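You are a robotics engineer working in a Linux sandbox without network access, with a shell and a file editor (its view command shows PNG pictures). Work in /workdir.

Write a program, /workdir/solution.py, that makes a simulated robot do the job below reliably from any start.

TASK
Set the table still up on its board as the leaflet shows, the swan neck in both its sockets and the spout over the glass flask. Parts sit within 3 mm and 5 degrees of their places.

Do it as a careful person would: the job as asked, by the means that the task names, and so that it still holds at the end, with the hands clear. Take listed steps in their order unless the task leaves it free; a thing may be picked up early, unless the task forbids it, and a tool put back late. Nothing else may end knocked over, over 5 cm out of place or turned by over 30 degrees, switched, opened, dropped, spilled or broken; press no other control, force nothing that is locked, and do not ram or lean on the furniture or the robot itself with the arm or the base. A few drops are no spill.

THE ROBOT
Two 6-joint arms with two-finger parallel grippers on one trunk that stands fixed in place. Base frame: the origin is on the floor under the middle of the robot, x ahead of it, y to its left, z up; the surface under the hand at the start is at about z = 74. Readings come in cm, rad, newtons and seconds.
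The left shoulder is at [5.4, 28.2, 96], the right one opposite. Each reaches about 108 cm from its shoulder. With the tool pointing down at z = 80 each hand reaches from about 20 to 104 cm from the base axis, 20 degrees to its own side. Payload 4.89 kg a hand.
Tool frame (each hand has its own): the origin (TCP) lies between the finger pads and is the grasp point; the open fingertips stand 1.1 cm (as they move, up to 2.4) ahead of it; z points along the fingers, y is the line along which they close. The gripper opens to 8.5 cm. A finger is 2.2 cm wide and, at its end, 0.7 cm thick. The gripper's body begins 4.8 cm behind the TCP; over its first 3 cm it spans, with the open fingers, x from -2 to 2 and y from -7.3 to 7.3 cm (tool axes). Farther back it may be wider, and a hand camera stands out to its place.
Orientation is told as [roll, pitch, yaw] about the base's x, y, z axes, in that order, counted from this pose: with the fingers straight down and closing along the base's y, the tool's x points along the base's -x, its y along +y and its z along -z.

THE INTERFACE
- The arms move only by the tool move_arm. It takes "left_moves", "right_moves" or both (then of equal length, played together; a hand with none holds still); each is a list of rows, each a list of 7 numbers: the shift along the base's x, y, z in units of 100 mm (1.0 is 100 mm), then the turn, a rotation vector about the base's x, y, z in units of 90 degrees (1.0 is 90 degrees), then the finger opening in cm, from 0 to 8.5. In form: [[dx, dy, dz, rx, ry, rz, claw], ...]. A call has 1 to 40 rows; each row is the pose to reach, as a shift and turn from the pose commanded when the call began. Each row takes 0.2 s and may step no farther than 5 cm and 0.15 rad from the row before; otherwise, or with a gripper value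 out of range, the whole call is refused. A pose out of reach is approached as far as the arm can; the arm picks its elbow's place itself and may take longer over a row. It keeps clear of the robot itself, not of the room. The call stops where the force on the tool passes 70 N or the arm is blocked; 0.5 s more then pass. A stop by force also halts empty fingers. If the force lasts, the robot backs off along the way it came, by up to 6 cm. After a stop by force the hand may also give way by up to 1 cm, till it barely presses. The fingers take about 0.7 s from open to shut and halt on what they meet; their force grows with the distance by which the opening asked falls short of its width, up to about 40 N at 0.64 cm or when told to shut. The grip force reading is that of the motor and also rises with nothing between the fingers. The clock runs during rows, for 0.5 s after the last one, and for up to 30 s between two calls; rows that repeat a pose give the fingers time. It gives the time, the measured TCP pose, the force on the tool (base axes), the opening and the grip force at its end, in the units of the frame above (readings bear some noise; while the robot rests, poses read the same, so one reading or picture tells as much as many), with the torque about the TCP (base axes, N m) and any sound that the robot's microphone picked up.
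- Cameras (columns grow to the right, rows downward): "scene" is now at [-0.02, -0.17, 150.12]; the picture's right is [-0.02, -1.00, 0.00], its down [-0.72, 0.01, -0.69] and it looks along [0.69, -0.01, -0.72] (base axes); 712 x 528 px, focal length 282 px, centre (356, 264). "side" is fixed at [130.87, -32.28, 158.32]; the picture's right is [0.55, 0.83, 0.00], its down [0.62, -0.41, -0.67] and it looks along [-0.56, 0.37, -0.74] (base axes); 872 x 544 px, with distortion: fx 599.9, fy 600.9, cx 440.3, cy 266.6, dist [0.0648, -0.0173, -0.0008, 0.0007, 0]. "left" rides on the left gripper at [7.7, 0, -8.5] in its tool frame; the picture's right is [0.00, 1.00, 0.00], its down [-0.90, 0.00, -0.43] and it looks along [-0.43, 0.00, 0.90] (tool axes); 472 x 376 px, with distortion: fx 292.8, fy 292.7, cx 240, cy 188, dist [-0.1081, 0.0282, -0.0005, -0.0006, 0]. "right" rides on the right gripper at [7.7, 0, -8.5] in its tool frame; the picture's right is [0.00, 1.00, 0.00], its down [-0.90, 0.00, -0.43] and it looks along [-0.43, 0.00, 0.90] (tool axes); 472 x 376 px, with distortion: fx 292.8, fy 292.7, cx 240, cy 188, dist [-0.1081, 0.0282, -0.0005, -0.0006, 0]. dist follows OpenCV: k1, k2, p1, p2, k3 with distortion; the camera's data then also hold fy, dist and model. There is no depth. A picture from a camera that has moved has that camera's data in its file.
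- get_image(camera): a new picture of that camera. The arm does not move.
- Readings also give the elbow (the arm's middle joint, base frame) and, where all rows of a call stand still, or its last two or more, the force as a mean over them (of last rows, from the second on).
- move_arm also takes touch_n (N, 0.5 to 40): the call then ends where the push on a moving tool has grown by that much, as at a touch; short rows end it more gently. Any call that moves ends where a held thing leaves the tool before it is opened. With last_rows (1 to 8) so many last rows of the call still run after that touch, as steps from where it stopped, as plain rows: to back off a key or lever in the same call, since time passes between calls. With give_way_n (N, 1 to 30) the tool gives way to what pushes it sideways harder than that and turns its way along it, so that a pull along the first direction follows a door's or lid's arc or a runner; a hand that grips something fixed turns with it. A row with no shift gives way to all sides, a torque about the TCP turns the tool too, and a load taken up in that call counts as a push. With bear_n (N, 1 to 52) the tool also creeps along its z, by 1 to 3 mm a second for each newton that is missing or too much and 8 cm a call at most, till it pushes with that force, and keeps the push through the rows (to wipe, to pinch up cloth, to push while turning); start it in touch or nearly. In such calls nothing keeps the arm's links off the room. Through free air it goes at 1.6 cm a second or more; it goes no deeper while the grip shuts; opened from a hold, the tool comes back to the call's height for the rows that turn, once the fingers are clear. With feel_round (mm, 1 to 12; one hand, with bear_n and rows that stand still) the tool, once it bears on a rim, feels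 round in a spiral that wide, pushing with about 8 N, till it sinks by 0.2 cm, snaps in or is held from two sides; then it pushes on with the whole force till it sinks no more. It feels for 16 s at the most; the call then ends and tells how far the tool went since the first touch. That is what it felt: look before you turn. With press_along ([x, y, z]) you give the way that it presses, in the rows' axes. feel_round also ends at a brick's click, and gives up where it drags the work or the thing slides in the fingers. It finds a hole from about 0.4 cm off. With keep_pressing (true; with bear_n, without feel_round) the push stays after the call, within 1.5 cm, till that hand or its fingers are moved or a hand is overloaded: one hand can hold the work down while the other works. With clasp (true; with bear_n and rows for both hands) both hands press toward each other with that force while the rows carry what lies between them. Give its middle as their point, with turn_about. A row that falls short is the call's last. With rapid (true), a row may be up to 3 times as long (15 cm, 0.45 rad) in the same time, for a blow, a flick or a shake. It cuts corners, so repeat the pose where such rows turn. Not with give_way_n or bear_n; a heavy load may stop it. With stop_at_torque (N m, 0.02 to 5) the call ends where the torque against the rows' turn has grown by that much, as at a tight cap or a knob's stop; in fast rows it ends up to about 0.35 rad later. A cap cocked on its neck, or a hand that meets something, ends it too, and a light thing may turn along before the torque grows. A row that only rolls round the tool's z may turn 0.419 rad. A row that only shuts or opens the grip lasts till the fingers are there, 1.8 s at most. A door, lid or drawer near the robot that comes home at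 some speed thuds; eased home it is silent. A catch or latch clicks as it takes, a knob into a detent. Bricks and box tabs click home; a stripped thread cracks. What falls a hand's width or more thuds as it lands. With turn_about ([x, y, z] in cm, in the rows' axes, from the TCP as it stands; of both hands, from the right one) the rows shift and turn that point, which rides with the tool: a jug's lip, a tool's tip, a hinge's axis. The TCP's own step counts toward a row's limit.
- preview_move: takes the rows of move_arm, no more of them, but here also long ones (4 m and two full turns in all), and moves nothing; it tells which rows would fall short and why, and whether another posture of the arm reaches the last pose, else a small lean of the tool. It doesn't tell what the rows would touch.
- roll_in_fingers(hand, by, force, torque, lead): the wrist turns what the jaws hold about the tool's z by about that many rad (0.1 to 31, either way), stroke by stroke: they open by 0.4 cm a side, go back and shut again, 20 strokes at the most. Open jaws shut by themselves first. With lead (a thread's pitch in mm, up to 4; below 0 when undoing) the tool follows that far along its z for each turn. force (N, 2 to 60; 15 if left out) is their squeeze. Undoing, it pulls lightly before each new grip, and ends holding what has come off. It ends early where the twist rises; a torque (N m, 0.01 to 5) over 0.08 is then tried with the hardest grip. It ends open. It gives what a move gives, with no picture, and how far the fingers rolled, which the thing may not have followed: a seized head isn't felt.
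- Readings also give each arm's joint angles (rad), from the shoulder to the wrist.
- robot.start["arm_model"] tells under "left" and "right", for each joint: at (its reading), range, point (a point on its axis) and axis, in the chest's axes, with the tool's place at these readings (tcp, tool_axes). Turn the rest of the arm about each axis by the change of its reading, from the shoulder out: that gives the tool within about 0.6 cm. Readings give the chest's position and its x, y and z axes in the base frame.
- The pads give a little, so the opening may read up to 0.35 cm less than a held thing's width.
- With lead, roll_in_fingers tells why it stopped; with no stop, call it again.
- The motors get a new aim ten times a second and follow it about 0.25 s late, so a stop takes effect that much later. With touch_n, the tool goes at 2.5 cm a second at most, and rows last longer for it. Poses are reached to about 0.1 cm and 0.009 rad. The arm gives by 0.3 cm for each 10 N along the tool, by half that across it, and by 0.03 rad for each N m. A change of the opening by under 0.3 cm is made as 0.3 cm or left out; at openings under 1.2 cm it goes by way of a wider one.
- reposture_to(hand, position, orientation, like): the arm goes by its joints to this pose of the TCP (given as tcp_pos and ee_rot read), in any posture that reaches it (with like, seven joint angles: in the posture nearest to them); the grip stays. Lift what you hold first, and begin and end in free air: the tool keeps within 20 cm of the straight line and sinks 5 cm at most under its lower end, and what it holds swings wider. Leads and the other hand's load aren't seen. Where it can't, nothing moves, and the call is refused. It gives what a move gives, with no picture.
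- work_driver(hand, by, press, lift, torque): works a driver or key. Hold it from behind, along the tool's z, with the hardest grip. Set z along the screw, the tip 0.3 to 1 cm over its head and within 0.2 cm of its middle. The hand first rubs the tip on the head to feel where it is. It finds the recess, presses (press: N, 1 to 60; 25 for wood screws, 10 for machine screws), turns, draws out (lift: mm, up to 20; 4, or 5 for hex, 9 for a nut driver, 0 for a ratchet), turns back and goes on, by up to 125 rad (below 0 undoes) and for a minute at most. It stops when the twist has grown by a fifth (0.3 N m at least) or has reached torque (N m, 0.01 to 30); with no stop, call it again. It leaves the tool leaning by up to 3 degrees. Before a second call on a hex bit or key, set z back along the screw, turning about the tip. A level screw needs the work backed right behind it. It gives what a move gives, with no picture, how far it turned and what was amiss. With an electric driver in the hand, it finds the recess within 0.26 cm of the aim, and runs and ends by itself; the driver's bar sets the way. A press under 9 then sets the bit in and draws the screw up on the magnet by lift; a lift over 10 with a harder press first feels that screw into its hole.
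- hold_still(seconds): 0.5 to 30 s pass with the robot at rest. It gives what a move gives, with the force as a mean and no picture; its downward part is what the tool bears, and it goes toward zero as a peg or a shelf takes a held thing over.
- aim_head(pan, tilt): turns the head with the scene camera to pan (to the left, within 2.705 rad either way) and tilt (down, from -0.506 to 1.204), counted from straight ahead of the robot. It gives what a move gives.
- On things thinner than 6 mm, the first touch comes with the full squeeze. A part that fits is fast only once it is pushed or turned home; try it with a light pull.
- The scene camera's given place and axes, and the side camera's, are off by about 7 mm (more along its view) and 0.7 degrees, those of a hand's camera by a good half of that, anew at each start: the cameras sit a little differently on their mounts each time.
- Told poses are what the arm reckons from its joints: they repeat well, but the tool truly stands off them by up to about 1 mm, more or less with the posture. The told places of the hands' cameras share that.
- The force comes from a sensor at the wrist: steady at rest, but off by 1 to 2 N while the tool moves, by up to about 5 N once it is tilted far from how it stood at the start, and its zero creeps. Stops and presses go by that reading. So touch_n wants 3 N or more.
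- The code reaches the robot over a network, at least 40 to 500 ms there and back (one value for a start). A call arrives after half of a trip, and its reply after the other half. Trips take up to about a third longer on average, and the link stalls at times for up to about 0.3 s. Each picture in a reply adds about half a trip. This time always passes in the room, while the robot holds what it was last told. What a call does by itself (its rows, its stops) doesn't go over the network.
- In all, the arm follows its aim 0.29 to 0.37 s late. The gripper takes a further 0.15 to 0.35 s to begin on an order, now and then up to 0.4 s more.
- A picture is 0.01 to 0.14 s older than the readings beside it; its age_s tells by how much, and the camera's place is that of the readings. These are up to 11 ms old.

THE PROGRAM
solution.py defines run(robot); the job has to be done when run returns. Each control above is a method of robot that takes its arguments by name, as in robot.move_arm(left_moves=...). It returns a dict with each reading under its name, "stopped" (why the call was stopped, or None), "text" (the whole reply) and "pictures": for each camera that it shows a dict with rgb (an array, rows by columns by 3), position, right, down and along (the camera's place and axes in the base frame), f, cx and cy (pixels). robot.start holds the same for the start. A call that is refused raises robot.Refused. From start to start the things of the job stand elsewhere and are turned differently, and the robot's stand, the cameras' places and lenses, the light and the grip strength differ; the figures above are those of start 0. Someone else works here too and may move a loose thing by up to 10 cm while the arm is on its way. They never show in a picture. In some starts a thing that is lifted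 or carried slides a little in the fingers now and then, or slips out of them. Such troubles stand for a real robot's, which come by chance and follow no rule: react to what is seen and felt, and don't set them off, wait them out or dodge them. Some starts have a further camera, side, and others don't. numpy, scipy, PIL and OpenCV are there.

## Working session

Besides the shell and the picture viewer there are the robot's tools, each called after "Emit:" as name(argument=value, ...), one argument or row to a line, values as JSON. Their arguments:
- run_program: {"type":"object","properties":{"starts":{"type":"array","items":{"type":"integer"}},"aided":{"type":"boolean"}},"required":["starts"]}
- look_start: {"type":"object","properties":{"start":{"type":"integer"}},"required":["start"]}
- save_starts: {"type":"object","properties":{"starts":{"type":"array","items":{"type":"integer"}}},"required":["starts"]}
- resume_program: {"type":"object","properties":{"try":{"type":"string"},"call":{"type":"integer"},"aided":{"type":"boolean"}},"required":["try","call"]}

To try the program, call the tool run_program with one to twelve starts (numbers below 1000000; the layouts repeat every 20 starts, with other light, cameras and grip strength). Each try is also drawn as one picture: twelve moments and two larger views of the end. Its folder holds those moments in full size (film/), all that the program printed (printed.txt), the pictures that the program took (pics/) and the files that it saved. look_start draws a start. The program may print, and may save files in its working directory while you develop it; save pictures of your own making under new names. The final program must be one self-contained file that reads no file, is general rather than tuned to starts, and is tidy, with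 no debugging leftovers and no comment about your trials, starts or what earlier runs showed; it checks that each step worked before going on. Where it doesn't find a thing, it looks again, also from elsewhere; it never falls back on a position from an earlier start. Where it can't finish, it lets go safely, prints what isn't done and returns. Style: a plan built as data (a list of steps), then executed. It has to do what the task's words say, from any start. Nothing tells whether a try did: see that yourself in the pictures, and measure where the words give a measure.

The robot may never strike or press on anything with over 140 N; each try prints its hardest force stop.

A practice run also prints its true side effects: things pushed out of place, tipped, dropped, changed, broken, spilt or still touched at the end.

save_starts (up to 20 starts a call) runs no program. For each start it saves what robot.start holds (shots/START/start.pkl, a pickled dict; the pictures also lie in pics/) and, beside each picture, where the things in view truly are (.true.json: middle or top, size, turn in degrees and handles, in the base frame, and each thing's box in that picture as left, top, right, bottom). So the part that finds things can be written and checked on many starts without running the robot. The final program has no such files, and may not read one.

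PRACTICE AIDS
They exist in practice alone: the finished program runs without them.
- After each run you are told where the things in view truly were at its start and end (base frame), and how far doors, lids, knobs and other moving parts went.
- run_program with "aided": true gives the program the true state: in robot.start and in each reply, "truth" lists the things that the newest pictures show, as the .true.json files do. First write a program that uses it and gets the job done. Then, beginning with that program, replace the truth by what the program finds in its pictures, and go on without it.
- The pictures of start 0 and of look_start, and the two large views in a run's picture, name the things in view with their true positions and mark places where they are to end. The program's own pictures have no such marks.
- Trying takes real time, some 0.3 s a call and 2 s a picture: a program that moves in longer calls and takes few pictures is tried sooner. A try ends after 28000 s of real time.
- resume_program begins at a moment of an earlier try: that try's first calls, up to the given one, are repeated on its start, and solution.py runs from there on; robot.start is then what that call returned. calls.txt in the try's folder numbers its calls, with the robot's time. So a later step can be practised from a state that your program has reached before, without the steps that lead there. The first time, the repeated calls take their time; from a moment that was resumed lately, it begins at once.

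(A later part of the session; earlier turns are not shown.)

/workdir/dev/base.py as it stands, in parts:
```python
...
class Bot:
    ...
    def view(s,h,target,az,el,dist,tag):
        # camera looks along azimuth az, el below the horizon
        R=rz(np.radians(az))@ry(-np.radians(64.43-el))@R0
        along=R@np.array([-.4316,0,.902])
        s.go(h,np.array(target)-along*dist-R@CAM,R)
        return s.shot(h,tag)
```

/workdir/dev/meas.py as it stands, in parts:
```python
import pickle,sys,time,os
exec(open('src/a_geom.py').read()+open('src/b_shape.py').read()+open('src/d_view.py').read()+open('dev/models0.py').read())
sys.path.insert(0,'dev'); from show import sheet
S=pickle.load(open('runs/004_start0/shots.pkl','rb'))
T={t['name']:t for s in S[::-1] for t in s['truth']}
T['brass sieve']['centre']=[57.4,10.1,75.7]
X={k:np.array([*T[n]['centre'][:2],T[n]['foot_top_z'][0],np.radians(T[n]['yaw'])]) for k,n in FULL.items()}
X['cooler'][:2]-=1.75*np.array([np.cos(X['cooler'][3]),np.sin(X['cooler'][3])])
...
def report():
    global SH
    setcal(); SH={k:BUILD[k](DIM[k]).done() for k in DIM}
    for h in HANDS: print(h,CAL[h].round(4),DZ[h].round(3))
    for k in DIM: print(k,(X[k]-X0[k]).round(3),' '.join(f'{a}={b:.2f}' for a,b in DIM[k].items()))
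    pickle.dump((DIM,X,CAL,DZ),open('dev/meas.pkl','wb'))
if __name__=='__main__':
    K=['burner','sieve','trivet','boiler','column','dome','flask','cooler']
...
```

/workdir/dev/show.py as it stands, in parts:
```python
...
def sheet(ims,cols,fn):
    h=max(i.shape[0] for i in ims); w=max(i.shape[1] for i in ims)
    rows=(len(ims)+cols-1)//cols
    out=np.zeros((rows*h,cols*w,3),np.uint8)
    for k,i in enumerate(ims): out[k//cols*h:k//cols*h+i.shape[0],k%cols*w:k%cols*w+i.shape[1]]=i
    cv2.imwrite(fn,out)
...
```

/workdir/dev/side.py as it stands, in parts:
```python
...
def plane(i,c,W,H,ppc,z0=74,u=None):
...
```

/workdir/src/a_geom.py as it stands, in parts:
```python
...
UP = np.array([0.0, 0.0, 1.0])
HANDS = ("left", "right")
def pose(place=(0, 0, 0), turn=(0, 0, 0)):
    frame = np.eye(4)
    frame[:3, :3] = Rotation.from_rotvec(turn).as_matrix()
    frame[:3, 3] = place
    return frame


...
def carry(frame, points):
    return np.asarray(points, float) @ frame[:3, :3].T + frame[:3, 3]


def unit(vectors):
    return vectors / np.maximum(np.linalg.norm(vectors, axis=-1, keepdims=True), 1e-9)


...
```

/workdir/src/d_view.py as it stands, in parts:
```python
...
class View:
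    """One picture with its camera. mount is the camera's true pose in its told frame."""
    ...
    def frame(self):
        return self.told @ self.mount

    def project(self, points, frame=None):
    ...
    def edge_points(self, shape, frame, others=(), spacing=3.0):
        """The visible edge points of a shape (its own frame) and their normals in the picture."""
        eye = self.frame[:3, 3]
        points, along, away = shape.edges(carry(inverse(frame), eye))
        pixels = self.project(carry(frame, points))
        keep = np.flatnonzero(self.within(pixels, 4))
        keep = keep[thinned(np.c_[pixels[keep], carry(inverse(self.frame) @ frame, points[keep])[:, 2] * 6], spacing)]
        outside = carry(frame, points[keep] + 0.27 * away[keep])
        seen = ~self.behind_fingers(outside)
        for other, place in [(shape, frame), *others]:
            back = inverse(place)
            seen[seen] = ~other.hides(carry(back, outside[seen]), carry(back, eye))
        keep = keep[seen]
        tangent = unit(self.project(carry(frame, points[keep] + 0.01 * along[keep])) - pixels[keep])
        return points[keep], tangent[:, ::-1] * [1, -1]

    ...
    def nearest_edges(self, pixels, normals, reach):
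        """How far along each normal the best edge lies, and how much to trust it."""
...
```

View /workdir/dev/a.png

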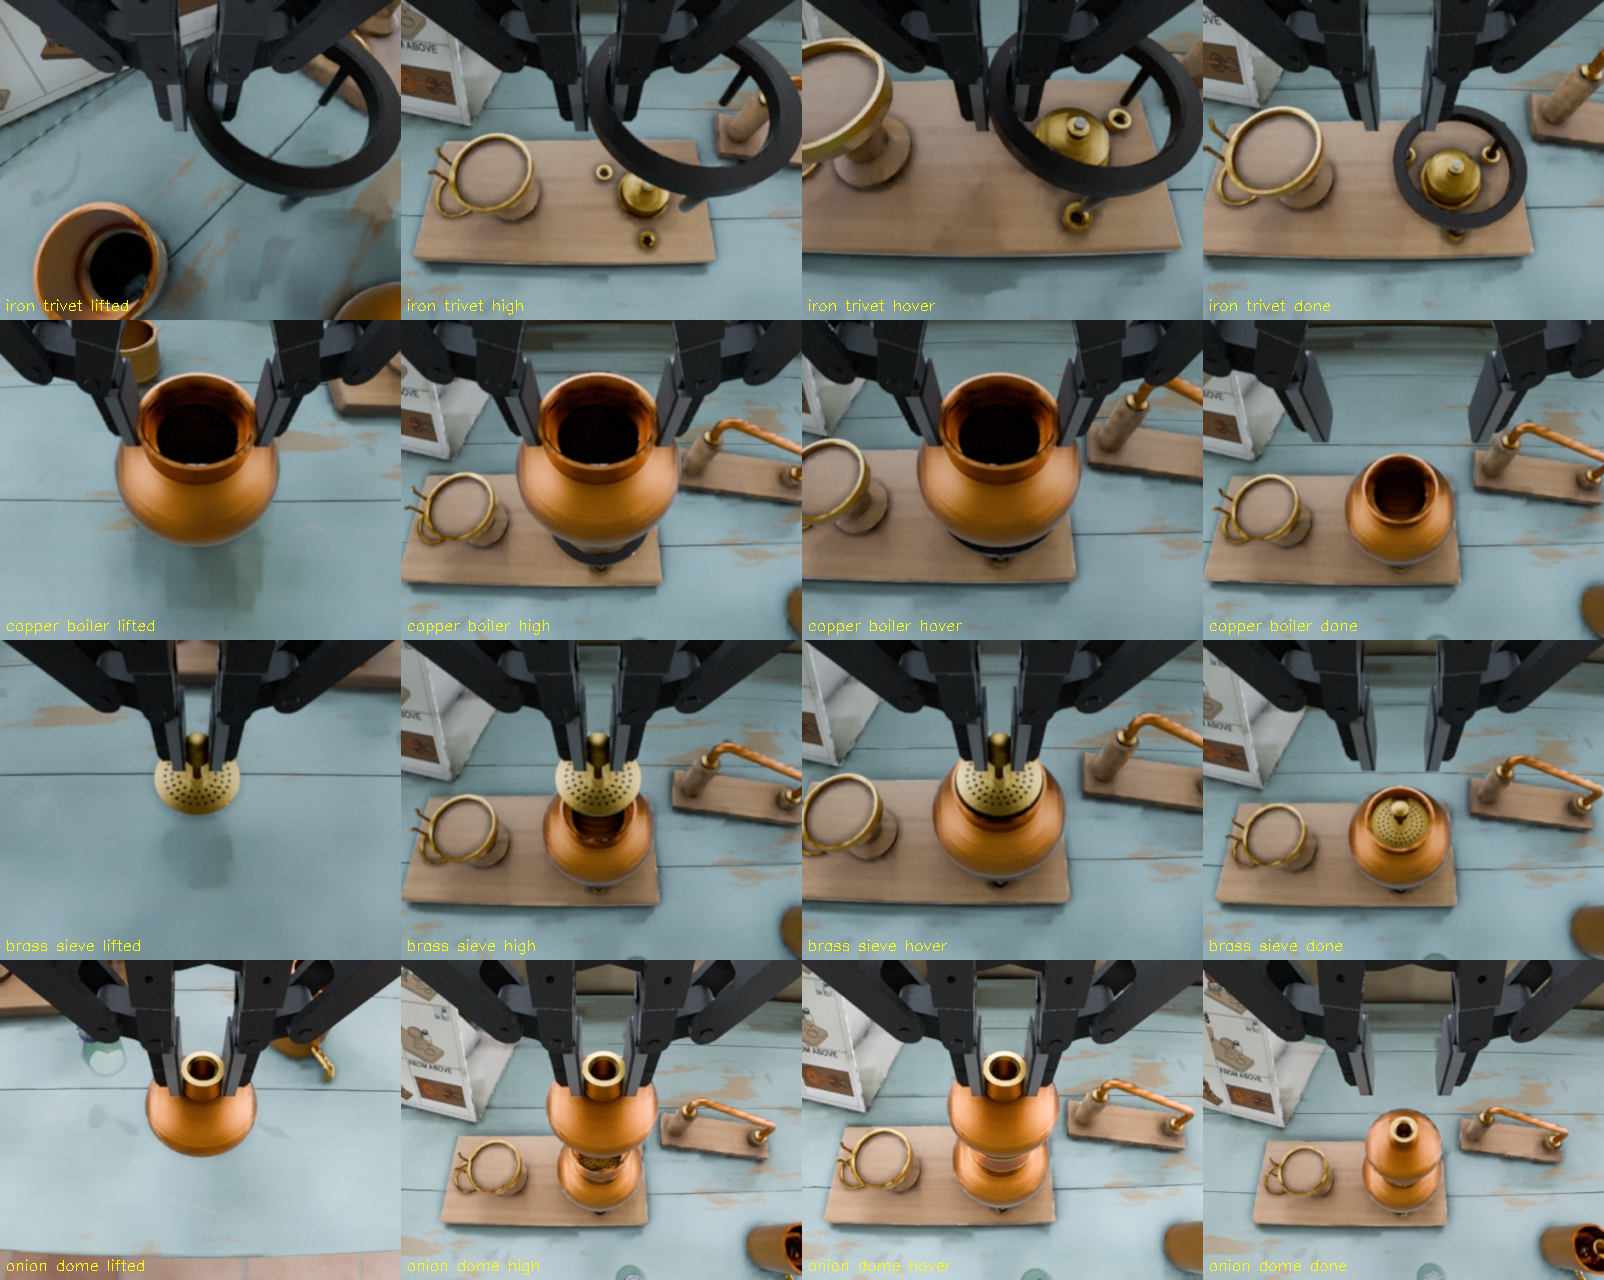

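View /workdir/dev/b.png

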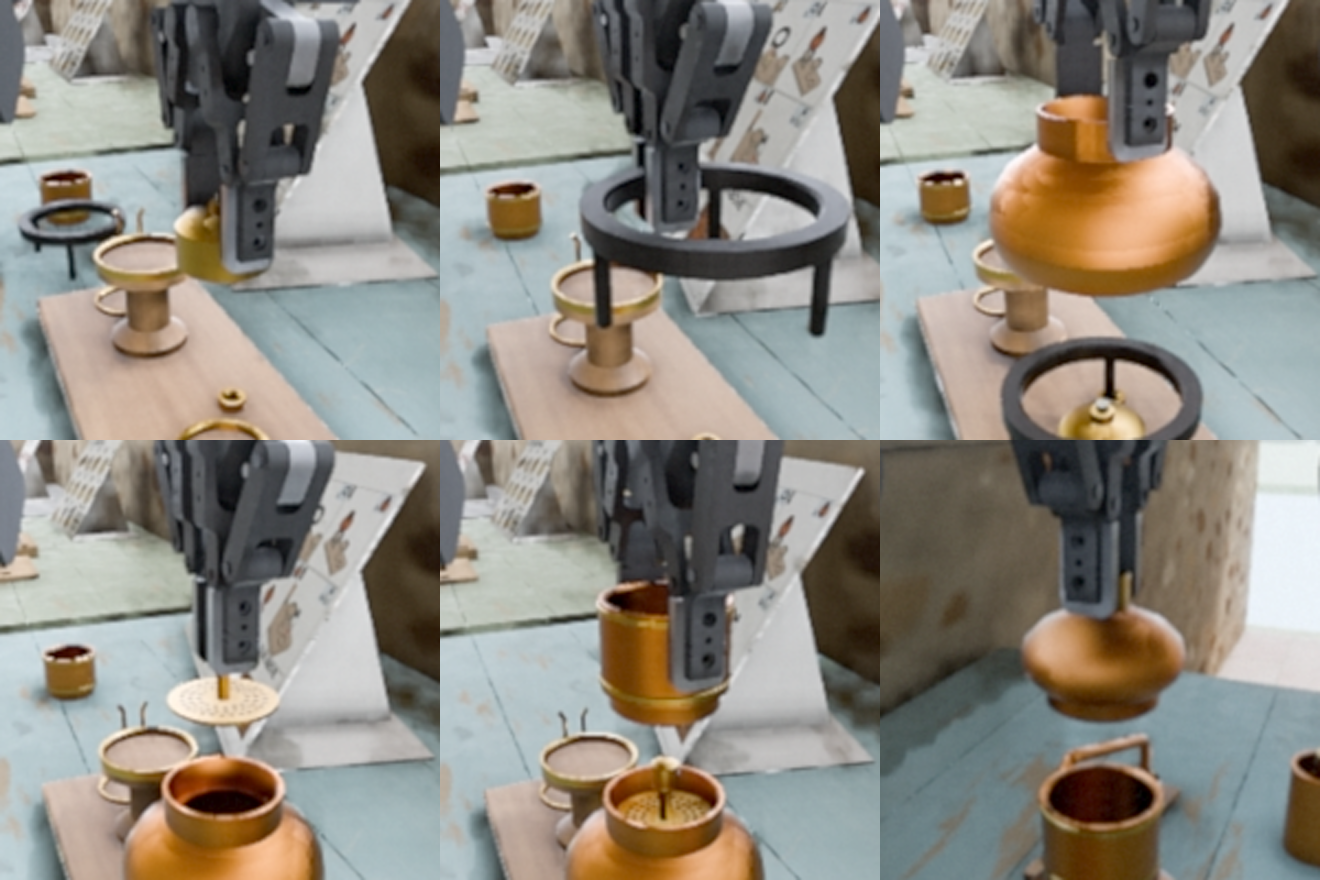

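```bash
cd /workdir; cat > src/b_shape.py <<'E'
# ---------------------------------------------------------------- shapes

GRAIN = 0.16
SECTION_CELL = 0.02
COPPER, BRASS, IRON, WOOD, GLASS, BAND, PAPER = range(7)


def count(length, least=2):
    return max(least, int(length / GRAIN + 1.63))


def spline(knots, least):
    """Evenly spaced points on a smooth curve through the knots, and its directions there."""
    knots = np.array(knots, float)
    way = np.r_[0, np.cumsum(np.linalg.norm(np.diff(knots, axis=0), axis=1))]
    curve, marks = PchipInterpolator(way, knots), np.linspace(0, way[-1], count(way[-1], least))
    return curve(marks), unit(curve(marks, 1))


def bent(corners, radius):
    """A path through the corners with its bends rounded."""
    corners = np.array(corners, float)
    path = [corners[0]]
    for before, corner, after in zip(corners, corners[1:], corners[2:]):
        start, end = corner + unit(before - corner) * radius, corner + unit(after - corner) * radius
        path.append((path[-1] + start) / 2)
        path += [(1 - t) ** 2 * start + 2 * t * (1 - t) * corner + t * t * end for t in np.linspace(0, 1, 7)]
    return path + [(path[-1] + corners[-1]) / 2, corners[-1]]


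def thinned(points, cell):
    """Indices of one point in each cell of a grid."""
    cells = np.floor(points / cell).astype(np.int64)
    return np.unique(cells @ 4099 ** np.arange(points.shape[1]), return_index=True)[1]


def ray_spans(points, eye, low, high):
    """Where the rays from points to eye enter and leave a box."""
    ways = unit(eye - points) + 1e-12
    a, b = (low - points) / ways, (high - points) / ways
    near = np.maximum(np.minimum(a, b).max(1), 0)
    far = np.minimum(np.maximum(a, b).min(1), np.linalg.norm(eye - points, axis=1))
    return near, far


class Shape:
    """A rigid thing: points on its skin, its sharp edges, and solids that block the view."""

    def __init__(self):
        self.patches, self.creases, self.solids = [], [], []

    def patch(self, points, normals, stuff):
        self.patches.append((points, np.broadcast_to(normals, points.shape), stuff))

    def lathe(self, stuff, *runs, at=(0, 0, 0)):
        """Turns a profile about z. Its runs of (r, z) go anticlockwise and meet at sharp edges."""
        curves = [spline(run, 3 * len(run) - 4) for run in runs]
        profile = np.concatenate([line for line, _ in curves])
        (reach, top), bottom = profile.max(0), profile[:, 1].min()
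        angles = np.linspace(0, 2 * np.pi, count(2 * np.pi * reach, 33))
        out = np.stack([np.cos(angles), np.sin(angles), 0 * angles], -1)
        corners = {}
        for run, (line, ahead) in zip(runs, curves):
            normal = ahead[:, ::-1] * [1, -1]
            self.patch(at + line[:, None, :1] * out + line[:, None, 1:] * UP,
                       normal[:, None, :1] * out + normal[:, None, 1:] * UP, stuff)
            for end in (0, -1):
                corners.setdefault(tuple(run[end]), []).append(normal[end])
        for (r, z), normals in corners.items():
            if r > 0 and len(normals) > 1 and normals[0] @ normals[1] < 0.9:
                away = unit(normals[0] + normals[1])
                self.creases.append((at + r * out + z * UP, np.cross(UP, out), away[0] * out + away[1] * UP))
        cells = np.round((profile - [0, bottom]) / SECTION_CELL).astype(np.int32)
        section = cv2.fillPoly(np.zeros(cells.max(0)[::-1] + 2, np.uint8), [cells], 1)

        def inside(spots):
            local = spots - at
            radii = np.minimum(np.hypot(local[..., 0], local[..., 1]) / SECTION_CELL + 0.5, section.shape[1] - 1)
            return section[((local[..., 2] - bottom) / SECTION_CELL).astype(int), radii.astype(int)] > 0

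        if stuff != GLASS:
            self.solids.append((np.add(at, (-reach, -reach, bottom)), np.add(at, (reach, reach, top)), inside))
        return self

    def faceted(self, stuff, *corners, at=(0, 0, 0)):
        return self.lathe(stuff, *zip(corners, corners[1:]), at=at)

    def hoop(self, stuff, radius, thickness, at):
        angles = np.linspace(-np.pi / 2, 1.5 * np.pi - 0.01, 13)
        return self.lathe(stuff, np.c_[radius + thickness * np.cos(angles), thickness * np.sin(angles)], at=at)

    def tube(self, stuff, radius, path, side=(0, 1, 0)):
        """A round bar along a flat path; side is the normal of the path's plane."""
        line, ahead = spline(path, 2 * len(path))
        angles = np.linspace(0, 2 * np.pi, 25)[:, None]
        normals = np.cos(angles) * np.cross(ahead, side)[:, None] + np.sin(angles) * side
        self.patch(line[:, None] + radius * normals, normals, stuff)
        tree = cKDTree(line)
        self.solids.append((line.min(0) - radius, line.max(0) + radius,
                            lambda spots: tree.query(spots, distance_upper_bound=radius)[0] < radius))
        return self

    def block(self, stuff, low, high):
        ends, axes = np.array([low, high], float), np.eye(3)
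        marks = [np.linspace(a, b, count((b - a) * 0.6))[:, None] for a, b in zip(low, high)]
        for (i, j, k), a in itertools.product(((0, 1, 2), (1, 2, 0), (2, 0, 1)), (0, 1)):
            face = (marks[j] * axes[j])[:, None] + marks[k] * axes[k] + ends[a, i] * axes[i]
            self.patch(face, (2 * a - 1) * axes[i], stuff)
            for b in (0, 1):
                line = marks[k] * axes[k] + ends[a, i] * axes[i] + ends[b, j] * axes[j]
                away = unit((2 * a - 1) * axes[i] + (2 * b - 1) * axes[j])
                self.creases.append((line, 0 * line + axes[k], 0 * line + away))
        self.solids.append((ends[0], ends[1], None))
        return self

    def done(self):
        pairs, first = [], 0
        for points, _, _ in self.patches:
            index = first + np.arange(points[..., 0].size).reshape(points.shape[:2])
            first += index.size
            pairs += [np.c_[index[1:].ravel(), index[:-1].ravel()], np.c_[index[:, 1:].ravel(), index[:, :-1].ravel()]]
        self.pairs = np.concatenate(pairs)
        self.points = np.concatenate([points.reshape(-1, 3) for points, _, _ in self.patches])
        self.normals = np.concatenate([normals.reshape(-1, 3) for _, normals, _ in self.patches])
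        self.stuff = np.concatenate([np.full(points[..., 0].size, stuff) for points, _, stuff in self.patches])
        self.sharp = [np.concatenate(column) for column in zip(*self.creases)]
        self.low, self.high = self.points.min(0), self.points.max(0)
        self.middle = (self.low + self.high) / 2
        self.sparse = thinned(np.c_[self.points, self.normals * 0.3], 0.45)
        return self

    def edges(self, eye):
        """Points on the outline and the sharp edges as seen from eye, their directions and outward sides."""
        facing = np.einsum("ij,ij->i", self.normals, eye - self.points)
        a, b = self.pairs[(facing[self.pairs[:, 0]] > 0) != (facing[self.pairs[:, 1]] > 0)].T
        share = (facing[a] / (facing[a] - facing[b]))[:, None]
        points = self.points[a] + share * (self.points[b] - self.points[a])
        normals = unit(self.normals[a] + share * (self.normals[b] - self.normals[a]))
        smooth = points, unit(np.cross(normals, eye - points)), normals
        return [np.concatenate(pair) for pair in zip(smooth, self.sharp)]

    def hides(self, points, eye):
        hidden = np.zeros(len(points), bool)
        for low, high, inside in self.solids:
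            near, far = ray_spans(points, eye, low, high)
            passing = np.flatnonzero((far > near) & ~hidden)
            if inside is None:
                hidden[passing] = True
            elif len(passing):
                way = np.minimum(near[passing, None] + np.arange(0, (far - near)[passing].max(), 0.1), far[passing, None])
                spots = points[passing, None] + way[..., None] * unit(eye - points[passing])[:, None]
                hidden[passing] = inside(spots).any(1)
        return hidden


E
python3 - <<'E'
s=open('/workdir/src/d_view.py').read()
s=s.replace("0.27 * away[keep]","0.06 * away[keep]")
open('/workdir/src/d_view.py','w').write(s)
E
cat > dev/models0.py <<'E'
def m_burner(d): return (Shape().lathe(BRASS,[(0,0),(d['r'],0)],[(d['r'],0),(d['r'],d['h'])],[(d['r'],d['h']),(1.5,d['m']),(d['nr'],d['n0'])],[(d['nr'],d['n0']),(d['nr'],d['n1'])],[(d['nr'],d['n1']),(d['w'],d['n1'])],[(d['w'],d['n1']),(d['w'],3.4)],[(d['w'],3.4),(0,3.4)]))
def m_sieve(d): return Shape().lathe(BRASS,[(0,0),(d['r']-.1,0),(d['r'],d['h']/2),(d['r']-.1,d['h']),(d['s'],d['h'])],[(d['s'],d['h']),(d['s'],1.8)],[(d['s'],1.8),(d['k'],d['k0'])],[(d['k'],d['k0']),(d['k'],d['k1'])],[(d['k'],d['k1']),(0,3.5)])
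def m_trivet(d):
    s=Shape().faceted(IRON,(d['i'],d['b']),(d['o'],d['b']),(d['o'],4.4),(d['i'],4.4),(d['i'],d['b']))
    for k in range(3):
        a=np.pi/2+k*2*np.pi/3
        s.faceted(IRON,(0,0),(d['l'],0),(d['l'],d['b']),at=(d['R']*np.cos(a),d['R']*np.sin(a),0))
    return s
def m_boiler(d): return Shape().lathe(COPPER,[(0,0),(3.3,0)],[(3.3,0),(d['b0'],.5),(d['b1'],1.1),(d['b2'],2.),(d['b3'],2.9),(d['b4'],3.7),(d['b5'],4.5),(d['o'],d['n'])],[(d['o'],d['n']),(d['o'],7)],[(d['o'],7),(d['i'],7)],[(d['i'],7),(d['i'],d['l'])],[(d['i'],d['l']),(d['li'],d['l']),(d['li']+.1,d['l']-.4),(4.5,2.5),(3,.3),(0,.3)])
def m_column(d): return Shape().faceted(COPPER,(d['si'],0),(d['s'],0),(d['s'],d['h']),(d['o'],d['h']),(d['o'],5),(d['i'],5),(d['i'],d['l']),(d['si'],d['l']),(d['si'],0))
def m_dome(d): return Shape().lathe(COPPER,[(0,0),(d['s'],0)],[(d['s'],0),(d['s'],1)],[(d['s'],1),(d['b0'],1.2),(d['b1'],1.8),(d['b2'],2.4),(d['b3'],3.),(d['b4'],3.6),(d['o'],d['n']),(0,d['n'])]).faceted(BRASS,(d['o']+.05,d['n']),(d['o'],d['n']),(d['o'],5.8),(d['c'],5.8),(d['i'],5.5),(d['i'],4.2))
def m_flask(d): return Shape().lathe(GLASS,[(0,0),(d['r'],0)],[(d['r'],0),(d['r'],d['h'])],[(d['r'],d['h']),(d['n'],d['b0'])]).lathe(BAND,[(d['b']-.03,d['b0']),(d['b'],d['b0'])],[(d['b'],d['b0']),(d['b'],d['b1'])],[(d['b'],d['b1']),(d['b']-.03,d['b1'])],[(d['b']-.03,d['b1']),(d['b']-.03,d['b0']+.01)])
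def m_cooler(d): return (Shape().faceted(COPPER,(0,0),(d['r'],0),(d['r'],d['h']),(d['i'],d['h']),(d['i'],.3),(0,.3)).faceted(BRASS,(d['o'],6.5),(d['o'],d['top']),(d['c'],d['top']),(d['si'],d['top']-.3),(d['si'],6.5))
    .tube(BRASS,d['t'],bent([(2.8,0,d['z0']),(d['x'],0,d['z1']),(d['x'],0,d['z2'])],.3)))
def m_neck(d):
    s=Shape().tube(COPPER,d['t'],bent([(-d['x'],0,d['c0']+.3),(-d['x'],0,d['z0']),(d['x'],0,d['z1']),(d['x'],0,d['c1']+.3)],d['br']))
    for x,z in((-d['x'],d['c0']),(d['x'],d['c1'])): s.faceted(BRASS,(0,z-1.2),(.45,z-1.2),(.45,z),(d['cr'],z),(d['cr'],z+d['ch']),(d['t'],z+d['ct']),(0,z+d['ct']),at=(x,0,0))
    return s
def m_rest(d):
    s=Shape().block(WOOD,(-d['L'],-d['W'],0),(d['L'],d['W'],d['h']))
    for x,z in((-6.5,d['z0']),(6.5,d['z1'])): s.faceted(WOOD,(0,d['h']),(d['r'],d['h']),(d['r'],z),(0,z),at=(x,0,0))
    return s
def m_board(d):
    s=Shape().block(WOOD,(-d['L'],-d['W'],0),(d['L'],d['W'],d['h']))
    s.hoop(BRASS,d['r1'],d['t1'],(d['x1'],0,d['z1'])).hoop(BRASS,d['r3'],d['t1'],(d['x3'],0,d['z1']))
    for k in range(3):
        a=np.pi/2+k*2*np.pi/3
        s.lathe(BRASS,[(d['si'],d['h']),(d['so'],d['h'])],[(d['so'],d['h']),(d['so'],d['sz'])],[(d['so'],d['sz']),(d['si']+.2,d['sz']),(d['si'],d['sz']-.2),(d['si'],d['h']+.01)],at=(d['x1']+d['R']*np.cos(a),d['R']*np.sin(a),0))
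    s.faceted(WOOD,(0,d['h']),(d['f'],d['h']),(d['f'],d['fz']),(d['st'],d['sz0']),(d['st'],6.3),(d['p'],d['p0']),(d['p'],d['p1']),(0,d['p1']),at=(d['x2'],0,0))
    s.faceted(BRASS,(d['p'],d['p1']),(d['p'],d['p2']),(d['pi'],d['p2']),(d['pi'],d['p1']),(d['pi']-.03,d['p1']),at=(d['x2'],0,0))
    for y in(-1,1): s.tube(BRASS,d['ft'],bent([(d['fx'],y*d['fy'],7.3),(d['fx'],y*d['fy'],d['f1']),(d['fx'],y*d['fy2'],10.1)],.2),(1,0,0))
    return s
DIM=dict(burner=dict(r=2.2,h=1.9,m=2.5,nr=.6,n0=2.6,n1=3.05,w=.38),sieve=dict(r=2.5,h=.2,s=.22,k=.66,k0=2.2,k1=3.3),
 trivet=dict(i=4.,o=5.,b=3.5,l=.26,R=4.5),boiler=dict(b0=4.15,b1=4.8,b2=5.1,b3=5.0,b4=4.65,b5=4.1,o=2.9,n=5.48,i=2.65,l=5.4,li=2.18),
 column=dict(si=2.2,s=2.42,h=1.,o=2.87,i=2.57,l=1.38),dome=dict(s=2.45,b0=2.95,b1=3.4,b2=3.48,b3=3.15,b4=2.62,o=1.08,n=4.3,c=.8,i=.58),
 flask=dict(r=1.98,h=2.35,n=1.19,b=1.2,b0=4.1,b1=4.75),cooler=dict(r=2.85,h=7.7,i=2.55,o=1.07,c=.78,si=.58,t=.33,z0=1.5,z1=1.3,z2=.4,x=5.95,top=8.95),
 neck=dict(t=.49,x=6.5,c0=5.9,c1=1.2,z0=9.25,z1=5.15,br=1.5,cr=.9,ch=.2,ct=.47),rest=dict(L=8.7,W=2.8,h=1.1,z0=7.25,z1=2.55,r=1.36),
 board=dict(L=14.5,W=6.5,h=1.75,r1=2.42,t1=.17,x1=-8.,z1=1.95,r3=2.22,x3=11.,so=.79,sz=2.4,si=.37,R=4.5,f=2.58,fz=2.3,st=1.41,sz0=3.1,p=3.28,p0=7.2,p1=7.8,p2=8.3,pi=2.95,x2=5.,ft=.12,fx=8.7,fy=.68,fy2=.97,f1=9.45))
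BUILD={k:globals()['m_'+k] for k in DIM}
FULL=dict(burner='spirit burner',sieve='brass sieve',trivet='iron trivet',boiler='copper boiler',column='copper column',dome='onion dome',flask='glass flask',cooler='copper cooler',neck='swan neck pipe',rest='pipe rest',board='still board')
E
cat > dev/meas3.py <<'E'
# joint fit of dimensions over data sets, every thing in view, truth as prior
import pickle,sys,time,os
exec(open('src/a_geom.py').read()+open('src/b_shape.py').read()+open('src/d_view.py').read()+open('dev/models0.py').read())
sys.path.insert(0,'dev'); from show import sheet
PIXEL_SHIFT=float(os.environ.get('PS',0))
def truepose(k,t):
    y=np.radians(t['yaw']); c=np.array([*t['centre'][:2],t['foot_top_z'][0]])
    if k=='cooler': c[:2]-=1.72*np.array([np.cos(y),np.sin(y)])
    return np.array([*c,y])
SETS=[('runs/004_start0',{'left':[-.165,.236,.18,.0049,-.0019,.0062],'right':[.5,.26,-.75,-.002,.002,.002]}),('runs/005_start1',{})]+[(a,{}) for a in os.environ.get('MORE','').split()]
V=[];X={};CAL={};DZ={}
for si,(d,cal) in enumerate(SETS):
    for h in HANDS: CAL[si,h]=np.array(cal.get(h,np.zeros(6)),float); DZ[si,h]=np.zeros(3)
    for s in pickle.load(open(d+'/shots.pkl','rb')):
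        if s['tag'].split()[-1] in('lifted','high','hover','seen','seated','gripped'): continue
        tool=np.eye(4); tool[:3,3],tool[:3,:3]=s['tcp']; v=View(s,tool=tool,opening=s.get('w',8.5)); v.h=si,s['cam']; v.tag=s['tag']; v.told0=v.told.copy(); v.keys=[]; v.e=np.zeros(3)
        for t in s['truth']:
            for k,n in FULL.items():
                if t['name']==n and t['tilt']==0: x=truepose(k,t); key=(k,si,*x.round(2)); X[key]=x; v.keys.append(key)
        V.append(v)
X0={k:v.copy() for k,v in X.items()}
P=lambda x: pose(x[:3],UP*x[3])
def setcal():
    for v in V: v.told=pose(DZ[v.h]+v.e)@v.told0; v.mount=pose(CAL[v.h][:3],CAL[v.h][3:])
def overlay(i,k,half,size=260,c=None):
    v=V[i]; z=size/half; key=[q for q in v.keys if q[0]==k][0]
    c=v.project(carry(P(X[key]),SH[k].middle if c is None else c))
    M=np.array([[-z,0,size+z*c[0]],[0,-z,size+z*c[1]]])
    im=cv2.warpAffine((255*(v.rgb[...,::-1]/255.)**.7).astype(np.uint8),M,(2*size,2*size),flags=cv2.INTER_CUBIC)
    for k in v.keys:
        p,n=v.edge_points(SH[k[0]],P(X[k]),[(SH[o[0]],P(X[o])) for o in v.keys if o!=k]); uv=v.project(carry(P(X[k]),p))
        for a in uv@M[:,:2].T+M[:,2]: cv2.circle(im,(int(a[0]*8),int(a[1]*8)),8,(0,255,0),-1,cv2.LINE_AA,3)
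    cv2.putText(im,str(i),(5,20),0,.7,(0,255,255),2); return im
def allpts(s): return np.concatenate([p[0].reshape(-1,3) for p in s.patches]+[c[0] for c in s.creases])
def solve(reach,dims=True,far=36,loose=.05):
    global SH
    setcal(); SH={k:BUILD[k](DIM[k]).done() for k in DIM}
    names=[('cal',h,j) for h in CAL for j in range(6)]+[('dz',h,j) for h in CAL for j in range(3)]+[('x',k,j) for k in X for j in range(4)]+[('e',i,j) for i in range(len(V)) for j in range(3)]
    if dims: names+=[('d',k,a) for k in DIM for a in DIM[k]]
    ix={n:i for i,n in enumerate(names)}; H=np.zeros((len(names),)*2); g=np.zeros(len(names)); stat={}; TR={}; DA={k:{} for k in DIM}
    for k in DIM:
        A=allpts(SH[k]); TR[k]=cKDTree(A)
        for a in DIM[k] if dims else ():
            B=allpts(BUILD[k]({**DIM[k],a:DIM[k][a]+1e-6}))
            if B.shape==A.shape: DA[k][a]=(B-A)/1e-6
    for i,v in enumerate(V):
        for key in v.keys:
            k=key[0]; s=SH[k]; F=P(X[key])
            if np.linalg.norm(carry(F,s.middle)-v.frame[:3,3])>(far if dims else 60): continue
            p,n=v.edge_points(s,F,[(SH[q[0]],P(X[q])) for q in v.keys if q!=key])
            if len(p)<20: continue
            W=carry(F,p); uv=v.project(W); off,w=v.nearest_edges(uv,n,reach); w=w/(1+(off/(.5*reach))**2)**2
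            stat.setdefault(k,[]).append(np.median(np.abs(off)))
            G=np.stack([((v.project(W+1e-4*e)-uv)*n).sum(1)/1e-4 for e in np.eye(3)],1); J={}
            for j in range(6):
                c=CAL[v.h].copy(); c[j]+=1e-5; J['cal',v.h,j]=((v.project(W,v.told@pose(c[:3],c[3:]))-uv)*n).sum(1)/1e-5
            for j in range(3): J['x',key,j]=G[:,j]; J['dz',v.h,j]=-G[:,j]; J['e',i,j]=-G[:,j]
            if k in('trivet','cooler','neck','rest','board'): J['x',key,3]=(np.cross(UP,W-F[:3,3])*G).sum(1)
            near=TR[k].query(p)[1]
            for a in DA[k]: J['d',k,a]=((DA[k][a][near]@F[:3,:3].T)*G).sum(1)
            q=[ix[a] for a in J]; J=np.stack(list(J.values()),1); w=w*.2; H[np.ix_(q,q)]+=J.T@(J*w[:,None]); g[q]+=J.T@(w*off)
    for (t,k,j),i in ix.items():
        if t=='cal': s=[.4,.01][j>2]; e=-CAL[k][j]
        if t=='dz': s=.1; e=-DZ[k][j]
        if t=='e': s=.03; e=-V[k].e[j]
        if t=='x': s=[.03,.03,.01,.006][j]; e=X0[k][j]-X[k][j]
        if t=='d': s=loose; e=0
        H[i,i]+=1/s**2; g[i]+=e/s**2
    d=np.linalg.solve(H,g)
    for (t,k,j),i in ix.items():
        if t=='e': V[k].e[j]+=d[i]
        else: {'cal':CAL,'dz':DZ,'x':X,'d':DIM}[t][k][j]+=d[i]
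    print(reach,{k:float(round(np.mean(s),2)) for k,s in stat.items()},flush=True)
def report():
    global SH
    setcal(); SH={k:BUILD[k](DIM[k]).done() for k in DIM}
    for h in CAL: print(h,CAL[h].round(4),DZ[h].round(3),np.std([v.e for v in V if v.h==h],0).round(3))
    for k in DIM: print(k,' '.join(f'{a}={b:.2f}' for a,b in DIM[k].items()))
    pickle.dump((DIM,X,CAL,DZ),open('dev/meas3.pkl','wb'))
if __name__=='__main__':
    for r in (9,7,6,5,4,3,3,2): solve(r,False)
    for r in (2,2,2,2,1.5,1.5,1.5,1.5): solve(r)
    report()
    sheet([overlay(69,'board',90,c=(8,0,6)),overlay(59,'board',80,c=(-8,0,2)),overlay(68,'board',90,c=(7,0,5)),overlay(77,'board',120,c=(-2,0,2)),overlay(41,'cooler',80),overlay(5,'boiler',80)],3,'dev/a.png')
E
time python3 dev/meas3.py | tail -17
```

```text
1.5 {'burner': 0.46, 'trivet': 0.46, 'boiler': 0.5, 'sieve': 0.53, 'dome': 0.48, 'column': 0.55, 'board': 0.46, 'cooler': 0.46, 'flask': 0.54, 'rest': 0.42, 'neck': 0.38}
1.5 {'burner': 0.46, 'trivet': 0.46, 'boiler': 0.5, 'sieve': 0.53, 'dome': 0.48, 'column': 0.54, 'board': 0.45, 'cooler': 0.47, 'flask': 0.54, 'rest': 0.42, 'neck': 0.38}
(0, 'left') [-0.2261  0.2107  0.1914  0.0034  0.0014  0.006 ] [-0.093 -0.058 -0.122] [0.012 0.01  0.012]
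(0, 'right') [ 0.5063  0.2879 -0.7334  0.      0.0013  0.0029] [-0.045 -0.002 -0.136] [0.008 0.013 0.009]
(1, 'left') [-0.0495 -0.0383  0.0488 -0.0008  0.0019 -0.0032] [-0.044  0.116 -0.004] [0.013 0.009 0.013]
(1, 'right') [ 0.2628  0.1317 -0.556   0.0009 -0.0021 -0.    ] [-0.008  0.017  0.034] [0.005 0.008 0.002]
burner r=2.21 h=1.87 m=2.46 nr=0.61 n0=2.55 n1=2.98 w=0.37
sieve r=2.50 h=0.37 s=0.23 k=0.66 k0=2.19 k1=3.29
trivet i=4.01 o=4.96 b=3.48 l=0.26 R=4.50
boiler b0=4.33 b1=4.72 b2=5.01 b3=4.95 b4=4.65 b5=4.11 o=2.91 n=5.48 i=2.63 l=5.40 li=2.16
column si=2.20 s=2.43 h=1.04 o=2.89 i=2.56 l=1.35
dome s=2.46 b0=2.91 b1=3.38 b2=3.43 b3=3.09 b4=2.57 o=1.09 n=4.26 c=0.77 i=0.59
flask r=1.95 h=2.32 n=1.18 b=1.21 b0=4.09 b1=4.69
cooler r=2.83 h=7.63 i=2.52 o=1.06 c=0.77 si=0.58 t=0.34 z0=1.49 z1=1.27 z2=0.40 x=5.94 top=8.92
neck t=0.49 x=6.49 c0=5.91 c1=1.21 z0=9.25 z1=5.13 br=1.56 cr=0.90 ch=0.24 ct=0.55
rest L=8.70 W=2.80 h=1.03 z0=7.20 z1=2.46 r=1.36
board L=14.50 W=6.50 h=1.56 r1=2.41 t1=0.18 x1=-7.99 z1=1.82 r3=2.23 x3=11.02 so=0.80 sz=2.35 si=0.34 R=4.50 f=2.61 fz=2.25 st=1.44 sz0=3.04 p=3.28 p0=7.10 p1=7.75 p2=8.18 pi=2.95 x2=5.01 ft=0.11 fx=8.70 fy=0.69 fy2=1.01 f1=9.41
real	0m39.020s
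user	0m45.003s
sys	0m0.567s
```

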